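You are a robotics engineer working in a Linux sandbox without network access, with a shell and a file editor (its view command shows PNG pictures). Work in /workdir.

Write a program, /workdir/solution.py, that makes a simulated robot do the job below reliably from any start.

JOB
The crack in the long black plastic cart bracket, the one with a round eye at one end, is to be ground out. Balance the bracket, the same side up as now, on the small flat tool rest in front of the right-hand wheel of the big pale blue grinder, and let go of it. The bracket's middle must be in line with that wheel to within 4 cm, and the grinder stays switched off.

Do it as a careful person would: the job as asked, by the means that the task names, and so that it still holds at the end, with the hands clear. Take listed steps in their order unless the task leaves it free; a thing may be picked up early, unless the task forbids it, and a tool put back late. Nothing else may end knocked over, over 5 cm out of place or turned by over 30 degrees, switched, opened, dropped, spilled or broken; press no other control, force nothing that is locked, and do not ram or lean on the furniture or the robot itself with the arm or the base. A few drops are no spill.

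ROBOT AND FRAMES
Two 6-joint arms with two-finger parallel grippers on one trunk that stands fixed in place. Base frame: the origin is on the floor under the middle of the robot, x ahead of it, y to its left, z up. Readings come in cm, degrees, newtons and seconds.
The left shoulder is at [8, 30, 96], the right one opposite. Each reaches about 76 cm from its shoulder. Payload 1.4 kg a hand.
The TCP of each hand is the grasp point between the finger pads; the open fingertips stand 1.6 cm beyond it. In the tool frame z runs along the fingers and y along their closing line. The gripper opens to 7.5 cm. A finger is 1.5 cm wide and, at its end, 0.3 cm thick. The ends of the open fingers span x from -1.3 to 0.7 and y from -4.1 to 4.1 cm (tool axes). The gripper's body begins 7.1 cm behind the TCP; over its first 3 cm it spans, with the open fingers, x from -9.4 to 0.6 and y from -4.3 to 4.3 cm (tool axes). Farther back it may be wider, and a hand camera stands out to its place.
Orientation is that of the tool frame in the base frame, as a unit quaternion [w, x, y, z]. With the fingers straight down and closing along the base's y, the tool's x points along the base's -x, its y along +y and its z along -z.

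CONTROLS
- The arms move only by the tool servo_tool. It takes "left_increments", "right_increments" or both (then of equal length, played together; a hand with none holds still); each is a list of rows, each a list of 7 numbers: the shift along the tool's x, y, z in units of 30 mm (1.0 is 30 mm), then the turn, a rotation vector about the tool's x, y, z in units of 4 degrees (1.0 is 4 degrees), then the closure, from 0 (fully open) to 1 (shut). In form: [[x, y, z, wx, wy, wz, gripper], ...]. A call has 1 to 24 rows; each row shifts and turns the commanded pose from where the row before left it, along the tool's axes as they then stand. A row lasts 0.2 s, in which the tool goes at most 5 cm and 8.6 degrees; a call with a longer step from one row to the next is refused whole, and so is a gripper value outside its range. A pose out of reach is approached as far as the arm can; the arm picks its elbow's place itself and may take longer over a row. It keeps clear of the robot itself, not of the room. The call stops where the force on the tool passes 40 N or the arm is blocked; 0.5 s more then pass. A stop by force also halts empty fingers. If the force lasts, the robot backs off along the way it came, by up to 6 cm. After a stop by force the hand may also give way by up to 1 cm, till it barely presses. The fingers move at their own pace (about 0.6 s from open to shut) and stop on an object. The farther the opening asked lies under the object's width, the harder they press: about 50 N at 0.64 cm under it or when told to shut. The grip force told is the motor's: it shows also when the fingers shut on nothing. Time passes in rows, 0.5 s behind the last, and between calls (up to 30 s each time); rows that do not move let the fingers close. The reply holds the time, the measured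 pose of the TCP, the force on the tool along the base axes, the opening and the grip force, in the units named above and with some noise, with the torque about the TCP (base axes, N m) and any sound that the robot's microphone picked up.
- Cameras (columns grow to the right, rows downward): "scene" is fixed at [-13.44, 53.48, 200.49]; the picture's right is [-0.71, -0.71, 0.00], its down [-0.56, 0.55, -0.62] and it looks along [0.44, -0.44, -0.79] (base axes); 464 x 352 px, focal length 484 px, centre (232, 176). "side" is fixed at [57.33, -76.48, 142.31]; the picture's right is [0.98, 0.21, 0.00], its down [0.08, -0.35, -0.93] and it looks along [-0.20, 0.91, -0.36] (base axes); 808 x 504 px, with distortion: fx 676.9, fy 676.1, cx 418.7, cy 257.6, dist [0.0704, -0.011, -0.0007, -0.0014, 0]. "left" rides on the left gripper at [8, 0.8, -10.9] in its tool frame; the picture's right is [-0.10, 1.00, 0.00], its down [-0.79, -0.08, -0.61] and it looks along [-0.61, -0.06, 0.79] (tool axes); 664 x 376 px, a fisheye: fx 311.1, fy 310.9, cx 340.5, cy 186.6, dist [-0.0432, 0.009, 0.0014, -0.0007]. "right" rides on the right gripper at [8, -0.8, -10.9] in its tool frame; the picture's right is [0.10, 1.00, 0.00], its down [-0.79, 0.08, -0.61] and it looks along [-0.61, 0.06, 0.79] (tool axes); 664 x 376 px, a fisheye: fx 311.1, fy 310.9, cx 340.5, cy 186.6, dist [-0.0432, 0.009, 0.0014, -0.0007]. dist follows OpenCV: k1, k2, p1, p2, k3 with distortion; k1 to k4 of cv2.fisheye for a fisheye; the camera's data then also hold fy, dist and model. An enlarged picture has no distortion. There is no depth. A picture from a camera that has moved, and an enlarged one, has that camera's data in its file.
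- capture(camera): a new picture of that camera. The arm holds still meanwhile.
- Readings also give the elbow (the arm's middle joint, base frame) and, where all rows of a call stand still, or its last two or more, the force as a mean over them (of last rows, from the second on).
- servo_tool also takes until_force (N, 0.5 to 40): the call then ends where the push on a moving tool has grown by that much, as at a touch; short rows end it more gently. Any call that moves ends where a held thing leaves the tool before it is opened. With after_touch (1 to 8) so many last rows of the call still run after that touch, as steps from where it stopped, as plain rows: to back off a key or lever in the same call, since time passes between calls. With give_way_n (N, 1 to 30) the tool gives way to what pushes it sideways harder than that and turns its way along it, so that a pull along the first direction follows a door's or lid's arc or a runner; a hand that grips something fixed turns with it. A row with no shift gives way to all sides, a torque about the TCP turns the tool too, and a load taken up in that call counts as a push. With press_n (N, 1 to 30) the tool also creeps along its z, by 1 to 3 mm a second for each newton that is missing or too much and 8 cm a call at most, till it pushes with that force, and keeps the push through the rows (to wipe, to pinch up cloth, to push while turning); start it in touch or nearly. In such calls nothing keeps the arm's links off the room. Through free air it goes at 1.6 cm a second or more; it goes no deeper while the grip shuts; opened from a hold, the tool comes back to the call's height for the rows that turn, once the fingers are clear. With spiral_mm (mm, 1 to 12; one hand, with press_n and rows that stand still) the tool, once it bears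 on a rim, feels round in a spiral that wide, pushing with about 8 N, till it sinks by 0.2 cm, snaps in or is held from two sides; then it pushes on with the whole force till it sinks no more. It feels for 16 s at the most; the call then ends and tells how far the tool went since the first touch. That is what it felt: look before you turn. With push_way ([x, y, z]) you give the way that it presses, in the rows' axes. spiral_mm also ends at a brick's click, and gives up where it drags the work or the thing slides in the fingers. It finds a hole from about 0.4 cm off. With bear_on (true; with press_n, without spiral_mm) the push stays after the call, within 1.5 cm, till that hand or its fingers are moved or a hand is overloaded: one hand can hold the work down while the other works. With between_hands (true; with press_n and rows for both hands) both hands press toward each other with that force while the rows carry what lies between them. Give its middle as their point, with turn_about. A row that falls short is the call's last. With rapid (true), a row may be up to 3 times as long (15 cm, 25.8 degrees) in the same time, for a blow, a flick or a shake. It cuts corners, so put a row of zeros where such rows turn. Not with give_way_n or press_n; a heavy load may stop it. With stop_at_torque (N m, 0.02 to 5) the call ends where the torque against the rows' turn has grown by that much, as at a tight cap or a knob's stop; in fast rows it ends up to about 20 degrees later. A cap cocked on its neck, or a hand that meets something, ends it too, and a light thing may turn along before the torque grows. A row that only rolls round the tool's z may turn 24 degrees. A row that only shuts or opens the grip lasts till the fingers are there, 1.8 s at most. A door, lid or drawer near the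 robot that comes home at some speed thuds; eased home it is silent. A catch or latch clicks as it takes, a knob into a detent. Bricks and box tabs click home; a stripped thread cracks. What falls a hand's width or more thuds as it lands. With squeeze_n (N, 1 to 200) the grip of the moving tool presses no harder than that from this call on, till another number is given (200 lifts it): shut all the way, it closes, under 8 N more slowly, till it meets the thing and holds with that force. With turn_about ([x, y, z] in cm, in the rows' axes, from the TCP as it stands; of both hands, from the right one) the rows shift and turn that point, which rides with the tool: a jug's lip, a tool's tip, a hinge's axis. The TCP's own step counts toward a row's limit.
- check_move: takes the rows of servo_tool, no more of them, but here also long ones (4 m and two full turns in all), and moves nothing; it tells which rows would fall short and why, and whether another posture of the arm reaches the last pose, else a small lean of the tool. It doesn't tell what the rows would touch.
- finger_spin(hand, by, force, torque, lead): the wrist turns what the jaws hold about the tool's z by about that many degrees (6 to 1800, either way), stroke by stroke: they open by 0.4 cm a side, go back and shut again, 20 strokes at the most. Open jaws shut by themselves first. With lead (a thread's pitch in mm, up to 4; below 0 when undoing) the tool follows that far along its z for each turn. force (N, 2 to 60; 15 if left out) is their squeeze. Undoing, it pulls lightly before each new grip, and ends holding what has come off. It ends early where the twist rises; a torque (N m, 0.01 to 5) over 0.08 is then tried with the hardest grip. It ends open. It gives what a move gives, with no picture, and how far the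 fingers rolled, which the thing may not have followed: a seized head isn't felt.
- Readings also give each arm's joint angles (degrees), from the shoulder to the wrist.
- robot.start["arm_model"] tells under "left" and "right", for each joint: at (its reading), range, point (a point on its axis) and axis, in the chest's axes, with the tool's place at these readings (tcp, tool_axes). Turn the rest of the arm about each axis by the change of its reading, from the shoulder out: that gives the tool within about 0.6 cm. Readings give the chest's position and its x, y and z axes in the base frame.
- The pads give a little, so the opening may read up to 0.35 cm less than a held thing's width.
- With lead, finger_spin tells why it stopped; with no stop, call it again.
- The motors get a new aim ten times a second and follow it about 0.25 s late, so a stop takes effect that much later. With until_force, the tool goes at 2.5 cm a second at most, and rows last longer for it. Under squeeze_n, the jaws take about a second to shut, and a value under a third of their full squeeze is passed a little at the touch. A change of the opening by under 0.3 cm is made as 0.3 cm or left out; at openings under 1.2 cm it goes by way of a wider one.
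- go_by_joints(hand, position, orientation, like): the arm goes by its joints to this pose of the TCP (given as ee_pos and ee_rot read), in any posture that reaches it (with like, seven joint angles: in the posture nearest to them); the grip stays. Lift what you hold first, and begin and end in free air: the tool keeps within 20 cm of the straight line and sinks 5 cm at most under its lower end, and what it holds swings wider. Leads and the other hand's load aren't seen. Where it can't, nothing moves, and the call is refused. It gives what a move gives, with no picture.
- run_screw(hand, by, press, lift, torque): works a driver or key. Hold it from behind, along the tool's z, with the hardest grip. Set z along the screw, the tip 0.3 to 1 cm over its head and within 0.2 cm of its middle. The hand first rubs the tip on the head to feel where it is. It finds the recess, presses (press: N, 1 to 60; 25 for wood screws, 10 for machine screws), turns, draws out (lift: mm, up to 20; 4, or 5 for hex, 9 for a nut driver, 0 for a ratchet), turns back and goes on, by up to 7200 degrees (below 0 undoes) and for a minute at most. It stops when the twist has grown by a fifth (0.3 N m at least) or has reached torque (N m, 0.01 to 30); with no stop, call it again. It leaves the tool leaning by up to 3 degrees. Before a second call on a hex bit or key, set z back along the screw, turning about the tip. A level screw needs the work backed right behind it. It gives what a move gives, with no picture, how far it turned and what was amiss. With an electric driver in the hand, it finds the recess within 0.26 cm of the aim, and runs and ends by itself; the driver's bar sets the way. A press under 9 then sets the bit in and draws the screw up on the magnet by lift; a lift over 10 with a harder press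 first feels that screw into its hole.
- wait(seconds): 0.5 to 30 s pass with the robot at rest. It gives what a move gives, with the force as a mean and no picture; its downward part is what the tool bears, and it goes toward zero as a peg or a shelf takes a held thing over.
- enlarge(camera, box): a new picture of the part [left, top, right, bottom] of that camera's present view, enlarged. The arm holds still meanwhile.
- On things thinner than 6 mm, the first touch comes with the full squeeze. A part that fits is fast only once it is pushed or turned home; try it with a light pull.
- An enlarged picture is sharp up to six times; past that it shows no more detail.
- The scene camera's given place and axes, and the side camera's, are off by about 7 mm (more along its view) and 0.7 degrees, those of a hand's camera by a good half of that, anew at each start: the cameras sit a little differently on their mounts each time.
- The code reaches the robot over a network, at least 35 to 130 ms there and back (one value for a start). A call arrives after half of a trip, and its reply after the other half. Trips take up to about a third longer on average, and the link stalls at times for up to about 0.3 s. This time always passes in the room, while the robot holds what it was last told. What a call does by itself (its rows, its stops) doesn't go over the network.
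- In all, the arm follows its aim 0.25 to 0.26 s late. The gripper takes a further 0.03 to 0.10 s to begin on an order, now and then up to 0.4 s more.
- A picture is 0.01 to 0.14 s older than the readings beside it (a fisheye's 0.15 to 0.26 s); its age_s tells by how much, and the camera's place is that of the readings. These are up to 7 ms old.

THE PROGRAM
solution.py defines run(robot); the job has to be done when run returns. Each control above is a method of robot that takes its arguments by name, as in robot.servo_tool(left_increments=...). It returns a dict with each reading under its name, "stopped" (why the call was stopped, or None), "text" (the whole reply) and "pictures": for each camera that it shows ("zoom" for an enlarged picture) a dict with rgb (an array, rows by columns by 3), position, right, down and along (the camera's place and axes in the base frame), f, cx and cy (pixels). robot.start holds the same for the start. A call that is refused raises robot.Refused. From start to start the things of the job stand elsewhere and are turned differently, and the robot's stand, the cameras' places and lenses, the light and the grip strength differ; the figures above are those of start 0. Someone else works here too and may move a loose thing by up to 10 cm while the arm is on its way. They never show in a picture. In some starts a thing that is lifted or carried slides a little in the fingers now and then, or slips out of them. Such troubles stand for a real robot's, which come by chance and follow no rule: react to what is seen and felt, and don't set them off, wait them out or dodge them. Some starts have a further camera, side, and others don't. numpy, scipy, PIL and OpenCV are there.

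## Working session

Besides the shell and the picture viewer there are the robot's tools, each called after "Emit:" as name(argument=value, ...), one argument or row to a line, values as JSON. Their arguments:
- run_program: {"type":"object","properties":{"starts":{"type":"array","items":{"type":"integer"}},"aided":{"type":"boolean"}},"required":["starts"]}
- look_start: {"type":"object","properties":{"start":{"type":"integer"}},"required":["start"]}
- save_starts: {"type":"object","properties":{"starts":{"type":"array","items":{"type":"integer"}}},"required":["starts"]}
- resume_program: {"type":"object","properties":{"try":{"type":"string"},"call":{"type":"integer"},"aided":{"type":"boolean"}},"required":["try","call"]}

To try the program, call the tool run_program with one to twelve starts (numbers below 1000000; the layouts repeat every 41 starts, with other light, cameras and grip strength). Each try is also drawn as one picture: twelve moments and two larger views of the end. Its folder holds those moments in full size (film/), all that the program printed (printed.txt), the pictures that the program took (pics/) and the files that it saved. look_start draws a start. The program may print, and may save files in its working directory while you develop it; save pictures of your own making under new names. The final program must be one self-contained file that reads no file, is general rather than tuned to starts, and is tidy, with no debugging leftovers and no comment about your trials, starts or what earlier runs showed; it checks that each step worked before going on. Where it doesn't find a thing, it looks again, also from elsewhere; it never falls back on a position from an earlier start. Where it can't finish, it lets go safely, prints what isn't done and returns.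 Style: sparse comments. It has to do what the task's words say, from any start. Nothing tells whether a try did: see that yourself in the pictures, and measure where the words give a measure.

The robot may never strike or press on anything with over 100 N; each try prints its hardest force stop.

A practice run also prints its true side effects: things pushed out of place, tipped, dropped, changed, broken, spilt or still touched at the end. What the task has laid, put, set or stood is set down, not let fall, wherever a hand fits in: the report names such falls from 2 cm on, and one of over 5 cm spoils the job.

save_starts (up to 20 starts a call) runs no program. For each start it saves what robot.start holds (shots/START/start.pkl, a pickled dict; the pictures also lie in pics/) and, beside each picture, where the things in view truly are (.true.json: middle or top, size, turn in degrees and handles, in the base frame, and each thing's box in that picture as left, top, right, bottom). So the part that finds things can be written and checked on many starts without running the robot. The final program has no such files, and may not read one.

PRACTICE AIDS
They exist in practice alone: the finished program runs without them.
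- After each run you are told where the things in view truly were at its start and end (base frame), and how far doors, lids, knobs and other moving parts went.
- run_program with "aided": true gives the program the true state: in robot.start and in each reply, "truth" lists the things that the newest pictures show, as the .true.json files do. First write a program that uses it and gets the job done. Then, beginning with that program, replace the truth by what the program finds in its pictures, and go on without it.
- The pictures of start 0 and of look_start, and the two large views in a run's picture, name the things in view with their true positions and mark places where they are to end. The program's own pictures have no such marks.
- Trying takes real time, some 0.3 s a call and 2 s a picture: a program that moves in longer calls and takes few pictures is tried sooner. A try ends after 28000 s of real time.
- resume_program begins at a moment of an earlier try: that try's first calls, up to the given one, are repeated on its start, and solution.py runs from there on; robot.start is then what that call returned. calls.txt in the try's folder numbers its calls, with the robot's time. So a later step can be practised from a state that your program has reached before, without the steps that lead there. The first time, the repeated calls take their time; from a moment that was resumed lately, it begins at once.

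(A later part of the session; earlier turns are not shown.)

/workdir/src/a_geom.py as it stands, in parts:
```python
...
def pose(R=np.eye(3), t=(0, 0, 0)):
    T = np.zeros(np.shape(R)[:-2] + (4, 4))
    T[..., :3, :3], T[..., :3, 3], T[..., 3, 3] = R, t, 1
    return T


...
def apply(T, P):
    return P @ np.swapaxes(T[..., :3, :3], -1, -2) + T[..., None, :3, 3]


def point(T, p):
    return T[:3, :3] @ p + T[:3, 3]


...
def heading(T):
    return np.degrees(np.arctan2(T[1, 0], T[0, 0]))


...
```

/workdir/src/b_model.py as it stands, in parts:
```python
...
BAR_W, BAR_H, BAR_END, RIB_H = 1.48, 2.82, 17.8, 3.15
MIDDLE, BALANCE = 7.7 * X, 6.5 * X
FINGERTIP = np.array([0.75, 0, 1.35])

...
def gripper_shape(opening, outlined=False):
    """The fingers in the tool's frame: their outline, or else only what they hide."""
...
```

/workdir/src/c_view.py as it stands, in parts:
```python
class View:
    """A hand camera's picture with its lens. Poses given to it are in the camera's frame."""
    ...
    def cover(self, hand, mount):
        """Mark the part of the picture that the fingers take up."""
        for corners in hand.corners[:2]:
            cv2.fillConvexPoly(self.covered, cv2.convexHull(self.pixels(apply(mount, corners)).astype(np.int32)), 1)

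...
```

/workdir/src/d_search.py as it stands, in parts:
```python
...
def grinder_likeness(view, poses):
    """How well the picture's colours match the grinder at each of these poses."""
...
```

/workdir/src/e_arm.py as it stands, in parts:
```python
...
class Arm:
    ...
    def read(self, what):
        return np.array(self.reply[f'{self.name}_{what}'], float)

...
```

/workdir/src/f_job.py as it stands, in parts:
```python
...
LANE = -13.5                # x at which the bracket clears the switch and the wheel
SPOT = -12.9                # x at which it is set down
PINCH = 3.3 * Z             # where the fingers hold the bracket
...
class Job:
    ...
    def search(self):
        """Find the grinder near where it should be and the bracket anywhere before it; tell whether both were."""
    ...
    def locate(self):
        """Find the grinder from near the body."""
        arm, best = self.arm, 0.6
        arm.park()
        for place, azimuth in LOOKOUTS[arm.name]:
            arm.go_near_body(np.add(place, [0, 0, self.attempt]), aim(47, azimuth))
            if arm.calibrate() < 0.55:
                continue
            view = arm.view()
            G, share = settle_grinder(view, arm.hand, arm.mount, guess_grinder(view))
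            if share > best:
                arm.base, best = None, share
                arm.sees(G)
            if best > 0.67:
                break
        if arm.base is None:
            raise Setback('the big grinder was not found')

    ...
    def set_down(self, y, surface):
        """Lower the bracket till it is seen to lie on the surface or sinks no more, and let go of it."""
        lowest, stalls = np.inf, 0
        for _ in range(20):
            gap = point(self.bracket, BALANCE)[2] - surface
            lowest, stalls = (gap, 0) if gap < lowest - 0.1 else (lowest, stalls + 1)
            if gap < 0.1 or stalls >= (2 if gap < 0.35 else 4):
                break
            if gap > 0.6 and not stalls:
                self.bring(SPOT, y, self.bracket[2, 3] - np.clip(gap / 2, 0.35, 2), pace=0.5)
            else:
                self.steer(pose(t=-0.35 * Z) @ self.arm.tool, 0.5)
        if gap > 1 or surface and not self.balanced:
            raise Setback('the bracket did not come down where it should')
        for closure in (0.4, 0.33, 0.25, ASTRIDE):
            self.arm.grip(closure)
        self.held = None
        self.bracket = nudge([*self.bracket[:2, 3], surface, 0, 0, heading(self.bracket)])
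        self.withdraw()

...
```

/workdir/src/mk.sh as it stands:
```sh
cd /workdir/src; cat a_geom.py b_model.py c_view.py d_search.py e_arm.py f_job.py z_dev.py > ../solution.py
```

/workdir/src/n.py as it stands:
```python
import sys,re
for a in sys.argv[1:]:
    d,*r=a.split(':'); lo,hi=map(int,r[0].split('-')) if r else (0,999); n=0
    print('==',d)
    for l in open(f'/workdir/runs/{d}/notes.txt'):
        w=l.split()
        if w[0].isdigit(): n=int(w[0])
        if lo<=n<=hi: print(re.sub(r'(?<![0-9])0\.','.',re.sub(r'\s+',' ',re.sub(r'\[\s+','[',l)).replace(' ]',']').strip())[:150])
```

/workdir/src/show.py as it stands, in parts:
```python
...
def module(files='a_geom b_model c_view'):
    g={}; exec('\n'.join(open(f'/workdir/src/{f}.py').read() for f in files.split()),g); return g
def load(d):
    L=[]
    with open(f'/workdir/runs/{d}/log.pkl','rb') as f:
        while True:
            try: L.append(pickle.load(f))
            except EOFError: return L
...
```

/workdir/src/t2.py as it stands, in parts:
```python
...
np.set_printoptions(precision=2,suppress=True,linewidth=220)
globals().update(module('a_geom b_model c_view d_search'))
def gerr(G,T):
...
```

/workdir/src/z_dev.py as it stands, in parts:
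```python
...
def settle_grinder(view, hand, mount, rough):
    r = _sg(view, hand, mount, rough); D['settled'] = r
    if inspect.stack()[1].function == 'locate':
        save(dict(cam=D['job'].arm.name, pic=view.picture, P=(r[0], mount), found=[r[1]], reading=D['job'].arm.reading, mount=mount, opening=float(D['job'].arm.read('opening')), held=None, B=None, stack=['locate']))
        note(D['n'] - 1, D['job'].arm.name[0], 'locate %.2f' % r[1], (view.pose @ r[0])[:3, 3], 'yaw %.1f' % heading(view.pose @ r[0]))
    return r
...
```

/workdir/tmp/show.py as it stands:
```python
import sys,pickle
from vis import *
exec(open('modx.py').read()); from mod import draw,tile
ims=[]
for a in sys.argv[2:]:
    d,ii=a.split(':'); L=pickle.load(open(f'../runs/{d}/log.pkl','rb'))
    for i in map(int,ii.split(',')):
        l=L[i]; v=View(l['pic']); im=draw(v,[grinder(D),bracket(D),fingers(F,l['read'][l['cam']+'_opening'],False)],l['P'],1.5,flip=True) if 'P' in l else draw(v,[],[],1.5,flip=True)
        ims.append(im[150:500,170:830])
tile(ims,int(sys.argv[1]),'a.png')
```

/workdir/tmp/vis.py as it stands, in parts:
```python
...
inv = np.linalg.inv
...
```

Emit:
run_program(
  starts=[13,14,16,17,18,19,21,22],
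  aided=true,
)

```text
start 13: the program ran to its end; ended at 114 s after 85 calls; force stops 0; side effects: none; picture: runs/014_start13/film.png
truly, at the start (base frame, cm): cracked cart bracket middle [49.6, 4.8, 91.9], turned -87.0 degrees; drill bit middle [49.8, -33.1, 90.2], turned 6.0 degrees; drill bit middle [50.0, -33.7, 90.2], turned 6.0 degrees; drill bit middle [50.4, -36.4, 90.2], turned 6.0 degrees; drill bit middle [50.6, -37.0, 90.2], turned 6.0 degrees; plastic offcut middle [56.0, -36.9, 90.2], turned -122.0 degrees; backing pad middle [53.5, -17.1, 91.2], turned -90.0 degrees; hex nut middle [61.1, -35.2, 90.9], turned 17.0 degrees; shallow tin middle [62.0, -34.4, 91.5], turned -90.0 degrees; thread die middle [54.4, -48.5, 90.4], turned -90.0 degrees; washer middle [63.2, -34.1, 90.5], turned -149.0 degrees; hex nut middle [63.6, -32.9, 90.9], turned -165.0 degrees; tap wrench middle [58.7, -48.8, 91.9], turned -60.0 degrees; gusset plate middle [65.5, -19.0, 90.1], turned -50.0 degrees; brass cap middle [67.4, -28.9, 90.4], turned -90.0 degrees; solder spool middle [70.2, -23.7, 91.5], turned -55.0 degrees
truly, at the end (base frame, cm): cracked cart bracket middle [49.2, -13.7, 105.3], turned -89.0 degrees; drill bit middle [49.8, -33.1, 90.2], turned 6.0 degrees; drill bit middle [50.0, -33.7, 90.2], turned 6.0 degrees; drill bit middle [50.1, -34.4, 90.2], turned 6.0 degrees; drill bit middle [50.2, -35.0, 90.2], turned 6.0 degrees; drill bit middle [50.3, -35.7, 90.2], turned 6.0 degrees; drill bit middle [50.4, -36.4, 90.2], turned 6.0 degrees; drill bit middle [50.6, -37.0, 90.2], turned 6.0 degrees; big grinder left eye shield middle [51.3, 32.0, 114.5], turned to -48.0 degrees (shut -48.0, open 160.0); plastic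 offcut middle [56.0, -36.9, 90.2], turned -122.0 degrees; backing pad middle [53.5, -17.1, 91.2], turned -90.0 degrees; thread die middle [54.4, -48.5, 90.4], turned -90.0 degrees; small grinding wheel middle [58.5, 46.8, 103.0], turned to 0.0 degrees (shut 0.0, open 360.0); fine grinding wheel middle [62.0, 32.0, 106.2], turned to 0.0 degrees (shut 0.0, open 360.0); hex nut middle [61.1, -35.2, 90.9], turned 17.0 degrees; small grinder right eye shield middle [57.9, 46.8, 112.7], turned to 160.0 degrees (shut -48.0, open 160.0)
truly, parts that move: big grinder left eye shield turns from -48 (shut) to 160 (open) degrees: -48 at the start, -48 to -48 on the way, -48 at the end; small grinding wheel turns from 0 (shut) to 360 (open) degrees: 0 at the start, 0 to 0 on the way, 0 at the end; fine grinding wheel turns from 0 (shut) to 360 (open) degrees: 0 at the start, 0 to 0 on the way, 0 at the end; small grinder right eye shield turns from -48 (shut) to 160 (open) degrees: 160 at the start, 160 to 160 on the way, 160 at the end; big grinder switch turns from -25 (shut) to 25 (open) degrees: -25 at the start, -25 to -25 on the way, -25 at the end; coarse grinding wheel turns from 0 (shut) to 360 (open) degrees: 0 at the start, 0 to 0 on the way, 0 at the end; big grinder right eye shield turns from -48 (shut) to 160 (open) degrees: 160 at the start, 160 to 160 on the way, 160 at the end; small grinder switch turns from -25 (shut) to 25 (open) degrees: -25 at the start, -25 to -25 on the way, -25 at the end
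The bracket is balanced on the rest.

start 14: the program ran to its end; ended at 164 s after 131 calls; force stops 0; side effects: none; picture: runs/014_start14/film.png
truly, at the start (base frame, cm): cracked cart bracket middle [54.5, 14.0, 91.9], turned 89.0 degrees; drill bit middle [55.6, -27.0, 90.2], turned 6.0 degrees; drill bit middle [55.4, -26.4, 90.2], turned 6.0 degrees; drill bit middle [55.3, -25.7, 90.2], turned 6.0 degrees; drill bit middle [55.2, -25.0, 90.2], turned 6.0 degrees; drill bit middle [55.1, -24.4, 90.2], turned 6.0 degrees; drill bit middle [55.0, -23.7, 90.2], turned 6.0 degrees; drill bit middle [54.8, -23.1, 90.2], turned 6.0 degrees; thread die middle [59.4, -38.5, 90.4], turned -90.0 degrees; plastic offcut middle [61.0, -26.9, 90.2], turned -122.0 degrees; big grinder switch middle [57.3, 17.5, 94.2], turned to -25.0 degrees (shut -25.0, open 25.0); tap wrench middle [63.7, -38.8, 91.9], turned -60.0 degrees; hex nut middle [66.1, -25.2, 90.9], turned 17.0 degrees; shallow tin middle [67.0, -24.4, 91.5], turned -90.0 degrees; backing pad middle [58.5, -7.1, 91.2], turned -90.0 degrees; big grinder left eye shield middle [56.3, 42.0, 114.5], turned to -48.0 degrees (shut -48.0, open 160.0)
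truly, at the end (base frame, cm): cracked cart bracket middle [54.0, -2.2, 105.3], turned 90.0 degrees; drill bit middle [55.6, -27.0, 90.2], turned 6.0 degrees; drill bit middle [55.4, -26.4, 90.2], turned 6.0 degrees; drill bit middle [55.3, -25.7, 90.2], turned 6.0 degrees; drill bit middle [55.2, -25.0, 90.2], turned 6.0 degrees; drill bit middle [55.1, -24.4, 90.2], turned 6.0 degrees; drill bit middle [55.0, -23.7, 90.2], turned 6.0 degrees; drill bit middle [54.8, -23.1, 90.2], turned 6.0 degrees; big grinder left eye shield middle [56.3, 42.0, 114.5], turned to -48.0 degrees (shut -48.0, open 160.0); big grinder switch middle [57.3, 17.5, 94.2], turned to -25.0 degrees (shut -25.0, open 25.0); thread die middle [59.4, -38.5, 90.4], turned -90.0 degrees; plastic offcut middle [61.0, -26.9, 90.2], turned -122.0 degrees; tap wrench middle [63.7, -38.8, 91.9], turned -60.0 degrees; fine grinding wheel middle [67.0, 42.0, 106.2], turned to 0.0 degrees (shut 0.0, open 360.0); hex nut middle [66.1, -25.2, 90.9], turned 17.0 degrees; backing pad middle [58.5, -7.1, 91.2], turned -90.0 degrees
truly, parts that move: big grinder switch turns from -25 (shut) to 25 (open) degrees: -25 at the start, -25 to -25 on the way, -25 at the end; big grinder left eye shield turns from -48 (shut) to 160 (open) degrees: -48 at the start, -48 to -48 on the way, -48 at the end; fine grinding wheel turns from 0 (shut) to 360 (open) degrees: 0 at the start, 0 to 0 on the way, 0 at the end; coarse grinding wheel turns from 0 (shut) to 360 (open) degrees: 0 at the start, 0 to 0 on the way, 0 at the end; big grinder right eye shield turns from -48 (shut) to 160 (open) degrees: 160 at the start, 160 to 160 on the way, 160 at the end; small grinding wheel turns from 0 (shut) to 360 (open) degrees: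 0 at the start, 0 to 0 on the way, 0 at the end; small grinder right eye shield turns from -48 (shut) to 160 (open) degrees: 160 at the start, 160 to 160 on the way, 160 at the end
The bracket is balanced on the rest.

start 16: the program ran to its end; ended at 118 s after 93 calls; force stops 0; side effects: none; picture: runs/014_start16/film.png
truly, at the start (base frame, cm): cracked cart bracket middle [49.1, 12.3, 91.9], turned -89.0 degrees; drill bit middle [50.6, -27.0, 90.2], turned 6.0 degrees; drill bit middle [50.4, -26.4, 90.2], turned 6.0 degrees; drill bit middle [50.3, -25.7, 90.2], turned 6.0 degrees; drill bit middle [50.2, -25.0, 90.2], turned 6.0 degrees; drill bit middle [50.1, -24.4, 90.2], turned 6.0 degrees; drill bit middle [50.0, -23.7, 90.2], turned 6.0 degrees; drill bit middle [49.8, -23.1, 90.2], turned 6.0 degrees; plastic offcut middle [56.0, -26.9, 90.2], turned -122.0 degrees; thread die middle [54.4, -38.5, 90.4], turned -90.0 degrees; tap wrench middle [58.7, -38.8, 91.9], turned -60.0 degrees; hex nut middle [61.1, -25.2, 90.9], turned 17.0 degrees; shallow tin middle [62.0, -24.4, 91.5], turned -90.0 degrees; washer middle [63.2, -24.1, 90.5], turned -149.0 degrees; hex nut middle [63.6, -22.9, 90.9], turned -165.0 degrees; big grinder switch middle [52.3, 17.5, 94.2], turned to -25.0 degrees (shut -25.0, open 25.0)
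truly, at the end (base frame, cm): cracked cart bracket middle [49.8, -4.0, 105.3], turned -88.0 degrees; drill bit middle [50.6, -27.0, 90.2], turned 6.0 degrees; drill bit middle [50.4, -26.4, 90.2], turned 6.0 degrees; drill bit middle [50.3, -25.7, 90.2], turned 6.0 degrees; drill bit middle [50.2, -25.0, 90.2], turned 6.0 degrees; drill bit middle [50.1, -24.4, 90.2], turned 6.0 degrees; drill bit middle [50.0, -23.7, 90.2], turned 6.0 degrees; drill bit middle [49.8, -23.1, 90.2], turned 6.0 degrees; big grinder left eye shield middle [51.3, 42.0, 114.5], turned to -48.0 degrees (shut -48.0, open 160.0); big grinder switch middle [52.3, 17.5, 94.2], turned to -25.0 degrees (shut -25.0, open 25.0); thread die middle [54.4, -38.5, 90.4], turned -90.0 degrees; plastic offcut middle [56.0, -26.9, 90.2], turned -122.0 degrees; tap wrench middle [58.7, -38.8, 91.9], turned -60.0 degrees; hex nut middle [61.1, -25.2, 90.9], turned 17.0 degrees; fine grinding wheel middle [62.0, 42.0, 106.2], turned to 0.0 degrees (shut 0.0, open 360.0); shallow tin middle [62.0, -24.4, 91.5], turned -90.0 degrees
truly, parts that move: big grinder switch turns from -25 (shut) to 25 (open) degrees: -25 at the start, -25 to -25 on the way, -25 at the end; big grinder left eye shield turns from -48 (shut) to 160 (open) degrees: -48 at the start, -48 to -48 on the way, -48 at the end; fine grinding wheel turns from 0 (shut) to 360 (open) degrees: 0 at the start, 0 to 0 on the way, 0 at the end; coarse grinding wheel turns from 0 (shut) to 360 (open) degrees: 0 at the start, 0 to 0 on the way, 0 at the end; big grinder right eye shield turns from -48 (shut) to 160 (open) degrees: 160 at the start, 160 to 160 on the way, 160 at the end; small grinding wheel turns from 0 (shut) to 360 (open) degrees: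 0 at the start, 0 to 0 on the way, 0 at the end; small grinder right eye shield turns from -48 (shut) to 160 (open) degrees: 160 at the start, 160 to 160 on the way, 160 at the end
The bracket is balanced on the rest.

start 17: the program ran to its end; ended at 115 s after 89 calls; force stops 0; side effects: none; picture: runs/014_start17/film.png
truly, at the start (base frame, cm): cracked cart bracket middle [59.6, 8.3, 91.9], turned -87.0 degrees; drill bit middle [59.8, -28.1, 90.2], turned 6.0 degrees; drill bit middle [60.0, -28.7, 90.2], turned 6.0 degrees; drill bit middle [60.1, -29.4, 90.2], turned 6.0 degrees; drill bit middle [60.2, -30.0, 90.2], turned 6.0 degrees; drill bit middle [60.3, -30.7, 90.2], turned 6.0 degrees; drill bit middle [60.4, -31.4, 90.2], turned 6.0 degrees; drill bit middle [60.6, -32.0, 90.2], turned 6.0 degrees; plastic offcut middle [66.0, -31.9, 90.2], turned -122.0 degrees; thread die middle [64.4, -43.5, 90.4], turned -90.0 degrees; big grinder switch middle [62.3, 12.5, 94.2], turned to -25.0 degrees (shut -25.0, open 25.0); backing pad middle [63.5, -12.1, 91.2], turned -90.0 degrees; hex nut middle [71.1, -30.2, 90.9], turned 17.0 degrees; shallow tin middle [72.0, -29.4, 91.5], turned -90.0 degrees; tap wrench middle [68.7, -43.8, 91.9], turned -60.0 degrees; washer middle [73.2, -29.1, 90.5], turned -149.0 degrees
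truly, at the end (base frame, cm): cracked cart bracket middle [59.9, -9.2, 105.3], turned -89.0 degrees; drill bit middle [59.8, -28.1, 90.2], turned 6.0 degrees; drill bit middle [60.0, -28.7, 90.2], turned 6.0 degrees; drill bit middle [60.1, -29.4, 90.2], turned 6.0 degrees; drill bit middle [60.2, -30.0, 90.2], turned 6.0 degrees; drill bit middle [60.3, -30.7, 90.2], turned 6.0 degrees; drill bit middle [60.4, -31.4, 90.2], turned 6.0 degrees; drill bit middle [60.6, -32.0, 90.2], turned 6.0 degrees; big grinder left eye shield middle [61.3, 37.0, 114.5], turned to -48.0 degrees (shut -48.0, open 160.0); plastic offcut middle [66.0, -31.9, 90.2], turned -122.0 degrees; thread die middle [64.4, -43.5, 90.4], turned -90.0 degrees; big grinder switch middle [62.3, 12.5, 94.2], turned to -25.0 degrees (shut -25.0, open 25.0); backing pad middle [63.5, -12.1, 91.2], turned -90.0 degrees; tap wrench middle [68.7, -43.8, 91.9], turned -60.0 degrees
truly, parts that move: big grinder switch turns from -25 (shut) to 25 (open) degrees: -25 at the start, -25 to -25 on the way, -25 at the end; big grinder left eye shield turns from -48 (shut) to 160 (open) degrees: -48 at the start, -48 to -48 on the way, -48 at the end; coarse grinding wheel turns from 0 (shut) to 360 (open) degrees: 0 at the start, 0 to 0 on the way, 0 at the end; big grinder right eye shield turns from -48 (shut) to 160 (open) degrees: 160 at the start, 160 to 160 on the way, 160 at the end; fine grinding wheel turns from 0 (shut) to 360 (open) degrees: 0 at the start, 0 to 0 on the way, 0 at the end; small grinder right eye shield turns from -48 (shut) to 160 (open) degrees: 160 at the start, 160 to 160 on the way, 160 at the end; small grinding wheel turns from 0 (shut) to 360 (open) degrees: 0 at the start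, 0 to 0 on the way, 0 at the end
The bracket is balanced on the rest.

start 18: the program ran to its end; ended at 120 s after 87 calls; force stops 0; side effects: none; picture: runs/014_start18/film.png
truly, at the start (base frame, cm): cracked cart bracket middle [48.5, 6.4, 91.9], turned -91.0 degrees; drill bit middle [50.0, -28.7, 90.2], turned 6.0 degrees; drill bit middle [49.8, -28.1, 90.2], turned 6.0 degrees; drill bit middle [50.1, -29.4, 90.2], turned 6.0 degrees; drill bit middle [50.2, -30.0, 90.2], turned 6.0 degrees; drill bit middle [50.6, -32.0, 90.2], turned 6.0 degrees; plastic offcut middle [56.0, -31.9, 90.2], turned -122.0 degrees; thread die middle [54.4, -43.5, 90.4], turned -90.0 degrees; hex nut middle [61.1, -30.2, 90.9], turned 17.0 degrees; shallow tin middle [62.0, -29.4, 91.5], turned -90.0 degrees; backing pad middle [53.5, -12.1, 91.2], turned -90.0 degrees; tap wrench middle [58.7, -43.8, 91.9], turned -60.0 degrees; brass cap middle [67.4, -23.9, 90.4], turned -90.0 degrees; big grinder switch middle [52.3, 12.5, 94.2], turned to -25.0 degrees (shut -25.0, open 25.0); gusset plate middle [65.5, -14.0, 90.1], turned -50.0 degrees; steel shim middle [68.6, -42.0, 90.1], turned -66.0 degrees
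truly, at the end (base frame, cm): cracked cart bracket middle [49.2, -8.9, 105.3], turned -89.0 degrees; drill bit middle [49.8, -28.1, 90.2], turned 6.0 degrees; drill bit middle [50.0, -28.7, 90.2], turned 6.0 degrees; drill bit middle [50.1, -29.4, 90.2], turned 6.0 degrees; drill bit middle [50.2, -30.0, 90.2], turned 6.0 degrees; drill bit middle [50.3, -30.7, 90.2], turned 6.0 degrees; drill bit middle [50.4, -31.4, 90.2], turned 6.0 degrees; drill bit middle [50.6, -32.0, 90.2], turned 6.0 degrees; big grinder left eye shield middle [51.3, 37.0, 114.5], turned to -48.0 degrees (shut -48.0, open 160.0); plastic offcut middle [56.0, -31.9, 90.2], turned -122.0 degrees; thread die middle [54.4, -43.5, 90.4], turned -90.0 degrees; big grinder switch middle [52.3, 12.5, 94.2], turned to -25.0 degrees (shut -25.0, open 25.0); backing pad middle [53.5, -12.1, 91.2], turned -90.0 degrees; tap wrench middle [58.7, -43.8, 91.9], turned -60.0 degrees; fine grinding wheel middle [62.0, 37.0, 106.2], turned to 0.0 degrees (shut 0.0, open 360.0); hex nut middle [61.1, -30.2, 90.9], turned 17.0 degrees
truly, parts that move: big grinder switch turns from -25 (shut) to 25 (open) degrees: -25 at the start, -25 to -25 on the way, -25 at the end; big grinder left eye shield turns from -48 (shut) to 160 (open) degrees: -48 at the start, -48 to -48 on the way, -48 at the end; fine grinding wheel turns from 0 (shut) to 360 (open) degrees: 0 at the start, 0 to 0 on the way, 0 at the end; small grinding wheel turns from 0 (shut) to 360 (open) degrees: 0 at the start, 0 to 0 on the way, 0 at the end; coarse grinding wheel turns from 0 (shut) to 360 (open) degrees: 0 at the start, 0 to 0 on the way, 0 at the end; big grinder right eye shield turns from -48 (shut) to 160 (open) degrees: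 160 at the start, 160 to 160 on the way, 160 at the end; small grinder right eye shield turns from -48 (shut) to 160 (open) degrees: 160 at the start, 160 to 160 on the way, 160 at the end
The bracket is balanced on the rest.

start 19: the program ran to its end; ended at 167 s after 135 calls; force stops 0; side effects: none; picture: runs/014_start19/film.png
truly, at the start (base frame, cm): cracked cart bracket middle [53.9, 9.1, 91.9], turned 89.0 degrees; drill bit middle [54.8, -28.1, 90.2], turned 6.0 degrees; drill bit middle [55.0, -28.7, 90.2], turned 6.0 degrees; drill bit middle [55.1, -29.4, 90.2], turned 6.0 degrees; drill bit middle [55.2, -30.0, 90.2], turned 6.0 degrees; drill bit middle [55.3, -30.7, 90.2], turned 6.0 degrees; drill bit middle [55.4, -31.4, 90.2], turned 6.0 degrees; drill bit middle [55.6, -32.0, 90.2], turned 6.0 degrees; plastic offcut middle [61.0, -31.9, 90.2], turned -122.0 degrees; backing pad middle [58.5, -12.1, 91.2], turned -90.0 degrees; hex nut middle [66.1, -30.2, 90.9], turned 17.0 degrees; shallow tin middle [67.0, -29.4, 91.5], turned -90.0 degrees; tap wrench middle [63.7, -43.8, 91.9], turned -60.0 degrees; big grinder switch middle [57.3, 12.5, 94.2], turned to -25.0 degrees (shut -25.0, open 25.0); brass cap middle [72.4, -23.9, 90.4], turned -90.0 degrees; gusset plate middle [70.5, -14.0, 90.1], turned -50.0 degrees
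truly, at the end (base frame, cm): cracked cart bracket middle [54.4, -7.5, 105.3], turned 89.0 degrees; drill bit middle [54.8, -28.1, 90.2], turned 6.0 degrees; drill bit middle [55.0, -28.7, 90.2], turned 6.0 degrees; drill bit middle [55.1, -29.4, 90.2], turned 6.0 degrees; drill bit middle [55.2, -30.0, 90.2], turned 6.0 degrees; drill bit middle [55.3, -30.7, 90.2], turned 6.0 degrees; drill bit middle [55.4, -31.4, 90.2], turned 6.0 degrees; drill bit middle [55.6, -32.0, 90.2], turned 6.0 degrees; big grinder left eye shield middle [56.3, 37.0, 114.5], turned to -48.0 degrees (shut -48.0, open 160.0); plastic offcut middle [61.0, -31.9, 90.2], turned -122.0 degrees; thread die middle [59.4, -43.5, 90.4], turned -90.0 degrees; big grinder switch middle [57.3, 12.5, 94.2], turned to -25.0 degrees (shut -25.0, open 25.0); backing pad middle [58.5, -12.1, 91.2], turned -90.0 degrees; tap wrench middle [63.7, -43.8, 91.9], turned -60.0 degrees; fine grinding wheel middle [67.0, 37.0, 106.2], turned to 0.0 degrees (shut 0.0, open 360.0); small grinding wheel middle [63.5, 51.8, 103.0], turned to 0.0 degrees (shut 0.0, open 360.0)
truly, parts that move: big grinder switch turns from -25 (shut) to 25 (open) degrees: -25 at the start, -25 to -25 on the way, -25 at the end; big grinder left eye shield turns from -48 (shut) to 160 (open) degrees: -48 at the start, -48 to -48 on the way, -48 at the end; fine grinding wheel turns from 0 (shut) to 360 (open) degrees: 0 at the start, 0 to 0 on the way, 0 at the end; coarse grinding wheel turns from 0 (shut) to 360 (open) degrees: 0 at the start, 0 to 0 on the way, 0 at the end; big grinder right eye shield turns from -48 (shut) to 160 (open) degrees: 160 at the start, 160 to 160 on the way, 160 at the end; small grinding wheel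 turns from 0 (shut) to 360 (open) degrees: 0 at the start, 0 to 0 on the way, 0 at the end; small grinder right eye shield turns from -48 (shut) to 160 (open) degrees: 160 at the start, 160 to 160 on the way, 160 at the end; small grinder switch turns from -25 (shut) to 25 (open) degrees: -25 at the start, -25 to -25 on the way, -25 at the end
The bracket is balanced on the rest.

start 21: the program ran to its end; ended at 111 s after 83 calls; force stops 0; side effects: none; picture: runs/014_start21/film.png
truly, at the start (base frame, cm): cracked cart bracket middle [49.0, 13.1, 91.9], turned -90.0 degrees; drill bit middle [50.6, -27.0, 90.2], turned 6.0 degrees; drill bit middle [50.4, -26.4, 90.2], turned 6.0 degrees; drill bit middle [50.3, -25.7, 90.2], turned 6.0 degrees; drill bit middle [50.2, -25.0, 90.2], turned 6.0 degrees; drill bit middle [50.1, -24.4, 90.2], turned 6.0 degrees; drill bit middle [50.0, -23.7, 90.2], turned 6.0 degrees; drill bit middle [49.8, -23.1, 90.2], turned 6.0 degrees; plastic offcut middle [56.0, -26.9, 90.2], turned -122.0 degrees; thread die middle [54.4, -38.5, 90.4], turned -90.0 degrees; tap wrench middle [58.7, -38.8, 91.9], turned -60.0 degrees; shallow tin middle [62.0, -24.4, 91.5], turned -90.0 degrees; big grinder switch middle [52.3, 17.5, 94.2], turned to -25.0 degrees (shut -25.0, open 25.0); backing pad middle [53.5, -7.1, 91.2], turned -90.0 degrees; steel shim middle [68.6, -37.0, 90.1], turned -66.0 degrees; brass cap middle [67.4, -18.9, 90.4], turned -90.0 degrees
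truly, at the end (base frame, cm): cracked cart bracket middle [49.3, -4.0, 105.3], turned -88.0 degrees; drill bit middle [50.6, -27.0, 90.2], turned 6.0 degrees; drill bit middle [50.4, -26.4, 90.2], turned 6.0 degrees; drill bit middle [50.3, -25.7, 90.2], turned 6.0 degrees; drill bit middle [50.2, -25.0, 90.2], turned 6.0 degrees; drill bit middle [50.1, -24.4, 90.2], turned 6.0 degrees; drill bit middle [50.0, -23.7, 90.2], turned 6.0 degrees; drill bit middle [49.8, -23.1, 90.2], turned 6.0 degrees; big grinder left eye shield middle [51.3, 42.0, 114.5], turned to -48.0 degrees (shut -48.0, open 160.0); big grinder switch middle [52.3, 17.5, 94.2], turned to -25.0 degrees (shut -25.0, open 25.0); thread die middle [54.4, -38.5, 90.4], turned -90.0 degrees; plastic offcut middle [56.0, -26.9, 90.2], turned -122.0 degrees; tap wrench middle [58.7, -38.8, 91.9], turned -60.0 degrees; hex nut middle [61.1, -25.2, 90.9], turned 17.0 degrees; fine grinding wheel middle [62.0, 42.0, 106.2], turned to 0.0 degrees (shut 0.0, open 360.0); shallow tin middle [62.0, -24.4, 91.5], turned -90.0 degrees
truly, parts that move: big grinder switch turns from -25 (shut) to 25 (open) degrees: -25 at the start, -25 to -25 on the way, -25 at the end; big grinder left eye shield turns from -48 (shut) to 160 (open) degrees: -48 at the start, -48 to -48 on the way, -48 at the end; fine grinding wheel turns from 0 (shut) to 360 (open) degrees: 0 at the start, 0 to 0 on the way, 0 at the end; coarse grinding wheel turns from 0 (shut) to 360 (open) degrees: 0 at the start, 0 to 0 on the way, 0 at the end; big grinder right eye shield turns from -48 (shut) to 160 (open) degrees: 160 at the start, 160 to 160 on the way, 160 at the end; small grinding wheel turns from 0 (shut) to 360 (open) degrees: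 0 at the start, 0 to 0 on the way, 0 at the end
The bracket is balanced on the rest.

start 22: the program ran to its end; ended at 116 s after 83 calls; force stops 0; side effects: none; picture: runs/014_start22/film.png
truly, at the start (base frame, cm): cracked cart bracket middle [59.0, 8.1, 91.9], turned -90.0 degrees; drill bit middle [59.8, -28.1, 90.2], turned 6.0 degrees; drill bit middle [60.0, -28.7, 90.2], turned 6.0 degrees; drill bit middle [60.1, -29.4, 90.2], turned 6.0 degrees; drill bit middle [60.2, -30.0, 90.2], turned 6.0 degrees; drill bit middle [60.3, -30.7, 90.2], turned 6.0 degrees; drill bit middle [60.4, -31.4, 90.2], turned 6.0 degrees; drill bit middle [60.6, -32.0, 90.2], turned 6.0 degrees; plastic offcut middle [66.0, -31.9, 90.2], turned -122.0 degrees; thread die middle [64.4, -43.5, 90.4], turned -90.0 degrees; big grinder switch middle [62.3, 12.5, 94.2], turned to -25.0 degrees (shut -25.0, open 25.0); backing pad middle [63.5, -12.1, 91.2], turned -90.0 degrees; hex nut middle [71.1, -30.2, 90.9], turned 17.0 degrees; tap wrench middle [68.7, -43.8, 91.9], turned -60.0 degrees; shallow tin middle [72.0, -29.4, 91.5], turned -90.0 degrees; washer middle [73.2, -29.1, 90.5], turned -149.0 degrees
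truly, at the end (base frame, cm): cracked cart bracket middle [59.6, -9.3, 105.3], turned -89.0 degrees; drill bit middle [59.8, -28.1, 90.2], turned 6.0 degrees; drill bit middle [60.0, -28.7, 90.2], turned 6.0 degrees; drill bit middle [60.1, -29.4, 90.2], turned 6.0 degrees; drill bit middle [60.2, -30.0, 90.2], turned 6.0 degrees; drill bit middle [60.3, -30.7, 90.2], turned 6.0 degrees; drill bit middle [60.4, -31.4, 90.2], turned 6.0 degrees; drill bit middle [60.6, -32.0, 90.2], turned 6.0 degrees; big grinder left eye shield middle [61.3, 37.0, 114.5], turned to -48.0 degrees (shut -48.0, open 160.0); thread die middle [64.4, -43.5, 90.4], turned -90.0 degrees; plastic offcut middle [66.0, -31.9, 90.2], turned -122.0 degrees; big grinder switch middle [62.3, 12.5, 94.2], turned to -25.0 degrees (shut -25.0, open 25.0); backing pad middle [63.5, -12.1, 91.2], turned -90.0 degrees; tap wrench middle [68.7, -43.8, 91.9], turned -60.0 degrees
truly, parts that move: big grinder switch turns from -25 (shut) to 25 (open) degrees: -25 at the start, -25 to -25 on the way, -25 at the end; big grinder left eye shield turns from -48 (shut) to 160 (open) degrees: -48 at the start, -48 to -48 on the way, -48 at the end; big grinder right eye shield turns from -48 (shut) to 160 (open) degrees: 160 at the start, 160 to 160 on the way, 160 at the end; coarse grinding wheel turns from 0 (shut) to 360 (open) degrees: 0 at the start, 0 to 0 on the way, 0 at the end; fine grinding wheel turns from 0 (shut) to 360 (open) degrees: 0 at the start, 0 to 0 on the way, 0 at the end; small grinder right eye shield turns from -48 (shut) to 160 (open) degrees: 160 at the start, 160 to 160 on the way, 160 at the end; small grinding wheel turns from 0 (shut) to 360 (open) degrees: 0 at the start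, 0 to 0 on the way, 0 at the end
The bracket is balanced on the rest.
```

```bash
cd /workdir/src; cat > s.py <<'EOF'
# summary of runs: python3 s.py GLOB
from show import *
import glob,os,re
globals().update(module('a_geom b_model'))
np.set_printoptions(precision=2,suppress=True,linewidth=220)
for d in sorted(sum([glob.glob('../runs/'+a) for a in sys.argv[1:]],[])):
    d=os.path.basename(d); L=load(d); txt=open(f'../runs/{d}/notes.txt').read()
    TT={int(l.split()[0]):float(m.group(1)) for l in txt.split('\n') if (m:=re.search(r'TRUE \[.*?\] -?\d+ (\d+)',l))}
    E=[];H=[];S=[];tips=[]
    for i,l in enumerate(L):
        if len(l['P'])<3: continue
        B=inv(l['P'][0])@l['P'][1]
        if len(l['found'])>1: S.append([l['found'][0],l['found'][1:].max()])
        if l['held'] is not None: tips.append(point(inv(l['held']),FINGERTIP))
        if l['B'] is None: continue
        e=point(B,[7.7,0,1.9])-point(l['B'],[7.7,0,1.9]); E.append([*e,(heading(B)-heading(l['B'])+180)%360-180])
        if l['held'] is not None and l['B'][2,3]>12 and abs(point(l['B'],MIDDLE)[1]+22)<12: H.append(max(point(l['B'],[x,s*BAR_W,0])[0] for s in(-1,1) for x in (3,17.8) ))
    tips=np.array(tips); B=inv(L[-1]['P'][0])@L[-1]['P'][1]
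    print(d[4:],len(L),'err',np.abs(E).max(0).round(1) if E else '','share',np.min(S,0),'tilt',max(TT.values(),default=-1),'back %.1f'%max(H,default=0),'tipz %.1f-%.1f'%(tips[:,2].min(),tips[:,2].max()) if len(tips) else '','end',point(L[-1]['B'] if L[-1]['B'] is not None else B,MIDDLE)[:2].round(1),'loc',re.findall(r'locate 0(\.\d+)',txt),'m',min(re.findall(r'match 0(\.\d+)',txt)),re.findall('SETBACK.*',txt))
EOF
python3 s.py '014*' | sed "s/  */ /g;s/'//g"; python3 n.py 014_start16:12-50 | cut -c1-140
```

```text
start13 34 err [0.2 0.1 0.1 1.3] share [0.65 0.74] tilt 2.0 back -11.1 tipz 2.6-2.7 end [-12.8 -23.2] loc [.77, .78] m .35 []
start14 53 err [0.4 0.4 0.2 1.4] share [0.67 0.68] tilt 3.0 back -11.2 tipz 2.5-3.1 end [-13. -21.7] loc [.76] m .38 []
start16 38 err [0.5 0.2 0.2 1.3] share [0.64 0.73] tilt 4.0 back -10.5 tipz 2.5-2.8 end [-12.2 -23.5] loc [.76, .75] m .31 []
start17 36 err [0.5 0.2 0.1 1.5] share [0.66 0.75] tilt 3.0 back -10.4 tipz 2.6-2.8 end [-12.1 -23.7] loc [.74, .76] m .33 []
start18 35 err [0.6 0.2 0.2 1.4] share [0.66 0.71] tilt 3.0 back -11.1 tipz 2.7-2.8 end [-12.8 -23.4] loc [.77, .76] m .37 []
start19 55 err [0.8 0.5 0.2 2.4] share [0.72 0.74] tilt 4.0 back -10.9 tipz 2.7-3.1 end [-12.6 -22. ] loc [.79] m .35 []
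start21 33 err [0.5 0.4 0.2 4.3] share [0.58 0.64] tilt 3.0 back -11.0 tipz 2.6-2.8 end [-12.7 -23.5] loc [.75, .73] m .33 []
start22 33 err [0.4 0.2 0.2 0.9] share [0.66 0.68] tilt 6.0 back -10.7 tipz 2.7-2.9 end [-12.4 -23.8] loc [.79, .76] m .36 []
== 014_start16
12 l grasp t53 [.66 .8] tip [-.03 .16 3.08] mid [-12.94 -7.29 1.9] ypr -89 0 -0 o6.4 TRUE [-12.9 -7.2 1.9] -89 0 dx.1/.2 F2
13 l grasp t54 [.64 .78] tip [. .25 2.85] mid [-12.95 -7.29 1.9] ypr -89 -0 -0 o6.4 TRUE [-12.9 -7.2 1.9] -89 0 dx.1/.2 F2
14 l grasp t56 [.66 .79] tip [.02 .27 2.64] mid [-12.98 -7.31 1.9] ypr -89 -0 0 o6.4 TRUE [-12.9 -7.2 1.9] -89 0 dx.0/.3 F3
15 l grasp t60 [.67 .8] tip [-.07 .3 2.65] mid [-12.99 -7.38 1.9] ypr -89 -0 0 o4.7 TRUE [-12.9 -7.3 1.9] -89 0 dx.0/.3 F2
16 l lift_o t62 [.68 .81] tip [-.1 .23 2.54] mid [-12.78 -7.35 1.97] ypr -90 0 3 o4.7 TRUE [-12.9 -7.3 1.9] -89 0 dx.2/.7 F-3
17 l lift_o t63 [.69 .8] tip [-.09 .26 2.62] mid [-12.95 -7.27 1.87] ypr -90 -0 1 o4.7 TRUE [-13.1 -7.3 1.9] -89 1 dx.1/.6 F-2
18 l lift_o t65 [.69 .8] tip [-.08 .29 2.65] mid [-13.03 -7.14 1.86] ypr -90 -0 0 o4.7 TRUE [-13.2 -7.3 1.9] -89 1 dx.1/.5 F-3
19 l lift_o t66 [.71 .79] tip [-.07 .29 2.71] mid [-13.17 -7.07 1.88] ypr -90 -1 -2 o4.7 TRUE [-13.4 -7.2 2.] -89 2 dx.0/.1 F-3
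20 l lift_o t68 [.69 .75] tip [-.06 .3 2.73] mid [-13.29 -7.03 1.91] ypr -90 -1 -2 o4.7 TRUE [-13.5 -7.1 2.] -89 2 dx.0/.3 F-4
21 l bring t70 [.7 .78] tip [-.07 .29 2.74] mid [-13.45 -7.29 1.9] ypr -90 -1 -2 o4.7 TRUE [-13.7 -7.4 2.1] -89 1 dx.2/.5 F-0
22 l bring t71 [.69 .73] tip [-.07 .3 2.7] mid [-13.63 -7.13 2.67] ypr -90 -1 1 o4.7 TRUE [-14. -7.3 2.8] -89 1 dx.1/.5 F-3
23 l bring t73 [.66 .79] tip [-.05 .33 2.75] mid [-13.34 -5.48 3.68] ypr -90 1 -1 o4.7 TRUE [-13.8 -5.7 3.7] -89 1 dx.2/.5 F-3
24 l bring t77 [.78 .73] tip [-.06 .29 2.72] mid [-14.53 -5.05 16.43] ypr -90 1 -1 o4.7 TRUE [-14.7 -5. 16.4] -89 1 dx.5/1.4 F-4
25 l bring t79 [.8 .75] tip [-.06 .3 2.75] mid [-13.72 -5.14 17.87] ypr -90 1 -1 o4.7 TRUE [-13.9 -5.1 17.9] -89 1 dx.1/.3 F-4
26 l bring t82 [.81 .78] tip [-.06 .31 2.75] mid [-13.69 -13.52 17.07] ypr -91 -4 1 o4.7 TRUE [-13.8 -13.5 17.1] -91 4 dx.5/2.2 F-4
27 l bring t86 [.81 .8] tip [-.09 .29 2.59] mid [-13.52 -22.81 18.12] ypr -91 -2 6 o4.7 TRUE [-13.6 -22.8 18.] -90 3 dx.4/1.7 F-4
28 l bring t88 [.81 .76] tip [-.09 .3 2.59] mid [-13.99 -23.16 17.52] ypr -90 0 0 o4.7 TRUE [-14.1 -23.2 17.4] -89 3 dx.4/.4 F-4
29 l bring t90 [.81 .77] tip [-.1 .27 2.58] mid [-13.06 -23.14 16.27] ypr -90 -0 -0 o4.7 TRUE [-13.1 -23.2 16.2] -89 4 dx.1/.3 F-4
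30 l bring t92 [.81 .79] tip [-.1 .26 2.58] mid [-12.64 -23.27 16.59] ypr -90 1 0 o4.7 TRUE [-12.7 -23.3 16.5] -89 3 dx.1/.3 F1
31 l set_do t93 [.78 .77] tip [-.11 .25 2.58] mid [-12.71 -23.22 16.04] ypr -90 1 -0 o4.7 TRUE [-12.7 -23.3 16.] -89 3 dx.1/.3 F-0
32 l bring t95 [.8 .78] tip [-.11 .23 2.58] mid [-12.58 -23.19 15.58] ypr -90 1 0 o4.7 TRUE [-12.6 -23.3 15.5] -89 3 dx.2/.3 F1
33 l set_do t96 [.78 .78] tip [-.11 .24 2.58] mid [-12.53 -23.25 15.59] ypr -90 1 1 o4.7 TRUE [-12.5 -23.3 15.5] -89 3 dx.0/.1 F1
34 l set_do t98 [.78 .78] tip [-.11 .23 2.57] mid [-12.42 -23.34 15.62] ypr -90 1 1 o4.7 TRUE [-12.4 -23.4 15.5] -89 3 dx.0/.0 F1
35 l set_do t99 [.79 .78] tip [-.11 .24 2.58] mid [-12.33 -23.37 15.64] ypr -90 2 2 o4.7 TRUE [-12.3 -23.4 15.5] -89 3 dx.0/.1 F1
36 l set_do t101 [.78 .79] tip [-.1 .27 2.6] mid [-12.27 -23.43 15.64] ypr -90 2 3 o4.7 TRUE [-12.2 -23.5 15.6] -89 3 dx.0/.2 F2
37 l advanc t114 [.77 .74] tip [-.94 -13.2 7.61] mid [-11.98 -23.46 15.2] ypr -88 -0 0 o6.3 TRUE [-12.2 -23.5 15.3] -88 0 dx1.1/2.9 F0
```

View /workdir/runs/014_start19/film.png

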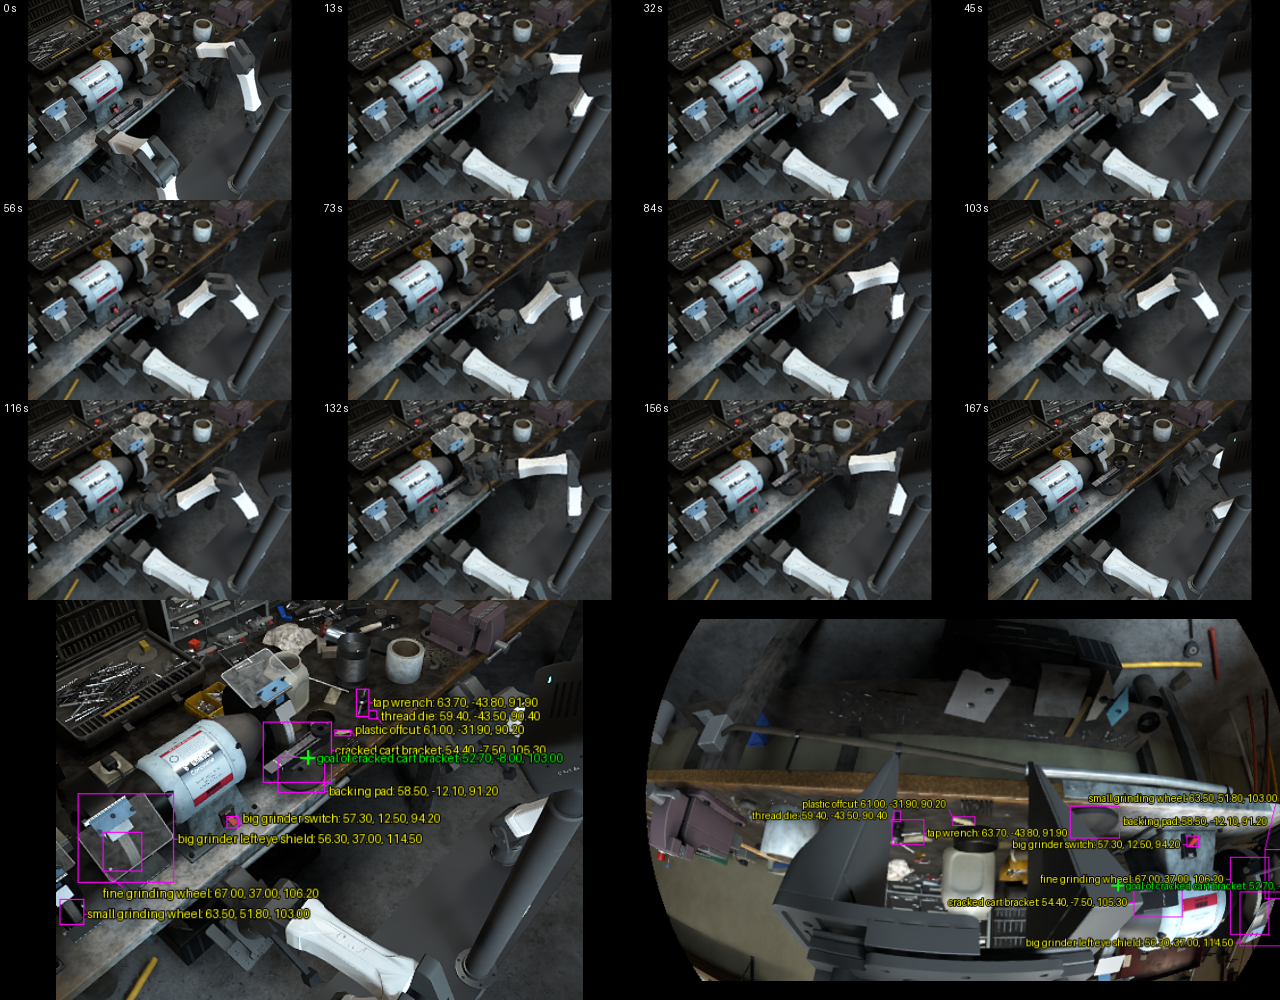

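```bash
cd /workdir/src; python3 - <<'EOF'
s=open('f_job.py').read()
s=s.replace("SPOT = -12.9 ","SPOT = -13.1 ")
s=s.replace("gap = point(self.bracket, BALANCE)[2] - surface\n","gap = apply(self.bracket, SOLE)[:, 2].min() - surface\n")
s=s.replace("if gap < 0.1 or stalls >= (2 if gap < 0.35 else 4):","if gap < 0.05 or stalls >= (2 if gap < 0.35 else 4):")
open('f_job.py','w').write(s)
s=open('b_model.py').read()
s=s.replace("FINGERTIP =","SOLE = np.array([[x, y, 0] for x in (2.5, 11.5) for y in (-BAR_W, BAR_W)])\nFINGERTIP =")
open('b_model.py','w').write(s)
EOF
cat > t14.py <<'EOF'
from show import *
import glob,os
from multiprocessing import Pool
np.set_printoptions(precision=2,suppress=True,linewidth=220)
globals().update(module('a_geom b_model c_view d_search'))
def gerr(G,T):
    p=np.array([[-12,-22,13],[-12,0,0.]]); return norm(apply(inv(T)@G,p)-p,axis=1).max()
def one(a):
    d,i=a; l=load(d)[i]; v=View(l['pic']); M=l['mount']; hand=gripper_shape(l['opening']); v.cover(hand,M); out=[]
    for t in ([0,4,0],[0,-5,0],[0,0,4],[12,0,0],[0,14,0],[0,-20,0],[5,35,-2],[10,45,-2]):
        G,q=settle_grinder(v,hand,M,l['P'][0]@pose(t=t)); out.append('%.2f/%.0f'%(q,gerr(G,l['P'][0])))
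    return d[4:],i,l['stack'][0],'%.2f'%l['found'][0],' '.join(out).replace('0.','.')
jobs=[]
for d in sorted(glob.glob('../runs/014*'))[:6]:
    d=os.path.basename(d)
    jobs+=[(d,i) for i,l in enumerate(load(d)[:4]) if l['stack'][0] in('locate','survey')]
for r in Pool(2).imap(one,jobs): print(*r)
EOF
time python3 t14.py
```

```text
start13 0 locate 0.77 .77/0 .55/6 .52/7 .45/7 .58/19 .53/23 .65/44 .66/45
start13 1 survey 0.76 .76/0 .56/3 .55/12 .50/6 .52/19 .57/20 .60/46 .60/47
start13 2 locate 0.78 .78/0 .52/5 .56/4 .78/0 .47/16 .44/19 .52/41 .52/47
start13 3 survey 0.78 .78/0 .58/3 .57/4 .55/8 .47/16 .50/23 .49/39 .58/46
start14 0 locate 0.76 .76/0 .76/0 .58/5 .53/9 .60/23 .58/15 .72/50 .72/47
start14 1 survey 0.77 .77/0 .60/3 .54/6 .51/6 .52/17 .58/20 .58/45 .59/47
start16 0 locate 0.76 .76/0 .76/0 .53/3 .49/11 .57/17 .50/15 .60/35 .64/49
start16 1 survey 0.76 .76/0 .55/3 .52/4 .50/6 .52/22 .58/20 .61/46 .59/47
start16 2 locate 0.75 .74/0 .53/6 .56/8 .57/5 .47/16 .50/22 .51/39 .51/47
start16 3 survey 0.73 .73/0 .58/3 .51/3 .54/8 .47/15 .48/24 .51/38 .55/44
start17 0 locate 0.74 .74/0 .74/0 .56/10 .43/14 .52/22 .53/20 .64/36 .72/46
start17 1 survey 0.73 .73/0 .52/6 .50/6 .52/6 .51/17 .55/20 .57/41 .59/48
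start17 2 locate 0.76 .76/0 .54/4 .61/3 .69/1 .48/16 .57/23 .58/38 .55/46
start17 3 survey 0.77 .77/0 .56/4 .60/7 .58/5 .49/17 .51/19 .54/41 .60/46
start18 0 locate 0.77 .77/0 .67/4 .59/5 .52/8 .64/19 .58/19 .70/44 .71/41
start18 1 survey 0.76 .76/0 .62/4 .55/4 .55/6 .55/17 .60/20 .61/45 .60/37
start18 2 locate 0.76 .76/0 .52/6 .54/6 .61/3 .47/16 .53/24 .53/43 .56/47
start18 3 survey 0.76 .76/0 .56/4 .58/3 .56/7 .48/16 .52/22 .52/39 .60/46
start19 0 locate 0.79 .79/0 .79/0 .55/4 .50/8 .62/21 .55/18 .70/33 .72/47
start19 1 survey 0.77 .77/0 .57/2 .55/8 .53/6 .53/17 .59/20 .61/32 .63/47
real	2m0.461s
user	3m39.109s
sys	0m16.439s
```

```bash
cd /workdir/src; cat > t15.py <<'EOF'
from show import *
import glob,os
from multiprocessing import Pool
globals().update(module('a_geom b_model c_view d_search'))
def one(a):
    d,i=a; l=load(d)[i]; v=View(l['pic']); M=l['mount']; hand=gripper_shape(l['opening']); v.cover(hand,M); out=[]
    lk=lambda G: np.log(grinder_likeness(v,G[None])[0])
    if l['stack'][0]=='locate' and d>'014':
      for t in ([0,14,0],[5,35,-2],[10,45,-2]):
        G,q=settle_grinder(v,hand,M,l['P'][0]@pose(t=t)); out.append(lk(G))
    return l['stack'][0],lk(l['P'][0]),out
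jobs=[]
for d in sorted(glob.glob('../runs/01[2-4]*')):
    d=os.path.basename(d)
    jobs+=[(d,i) for i,l in enumerate(load(d)) if len(l['found'])==1]
R=Pool(2).map(one,jobs)
for k in ('locate','survey','approach'): print(k,np.sort([r[1] for r in R if r[0]==k]).round(1)[[0,1,2,-1]])
print(np.sort(sum([r[2] for r in R],[])).round(1)[-8:])
EOF
python3 t15.py
```

```text
locate [-5.7 -5.3 -5.2 -2.2]
survey [-11.8  -9.9  -5.5  -2.1]
approach [-7.  -6.1 -5.9 -3. ]
[-8.4 -8.3 -8.3 -8.3 -8.2 -7.7 -7.6 -7.1]
```

```bash
cd /workdir/src; sed -i 's/arm, best = self.arm, 0.6$/arm, best = self.arm, 0.64/; s/if best > 0.67:/if best > 0.72:/' f_job.py; grep -n "best" f_job.py; sh mk.sh
```

```text
84:        arm, best = self.arm, 0.64
92:            if share > best:
93:                arm.base, best = None, share
95:            if best > 0.72:
```

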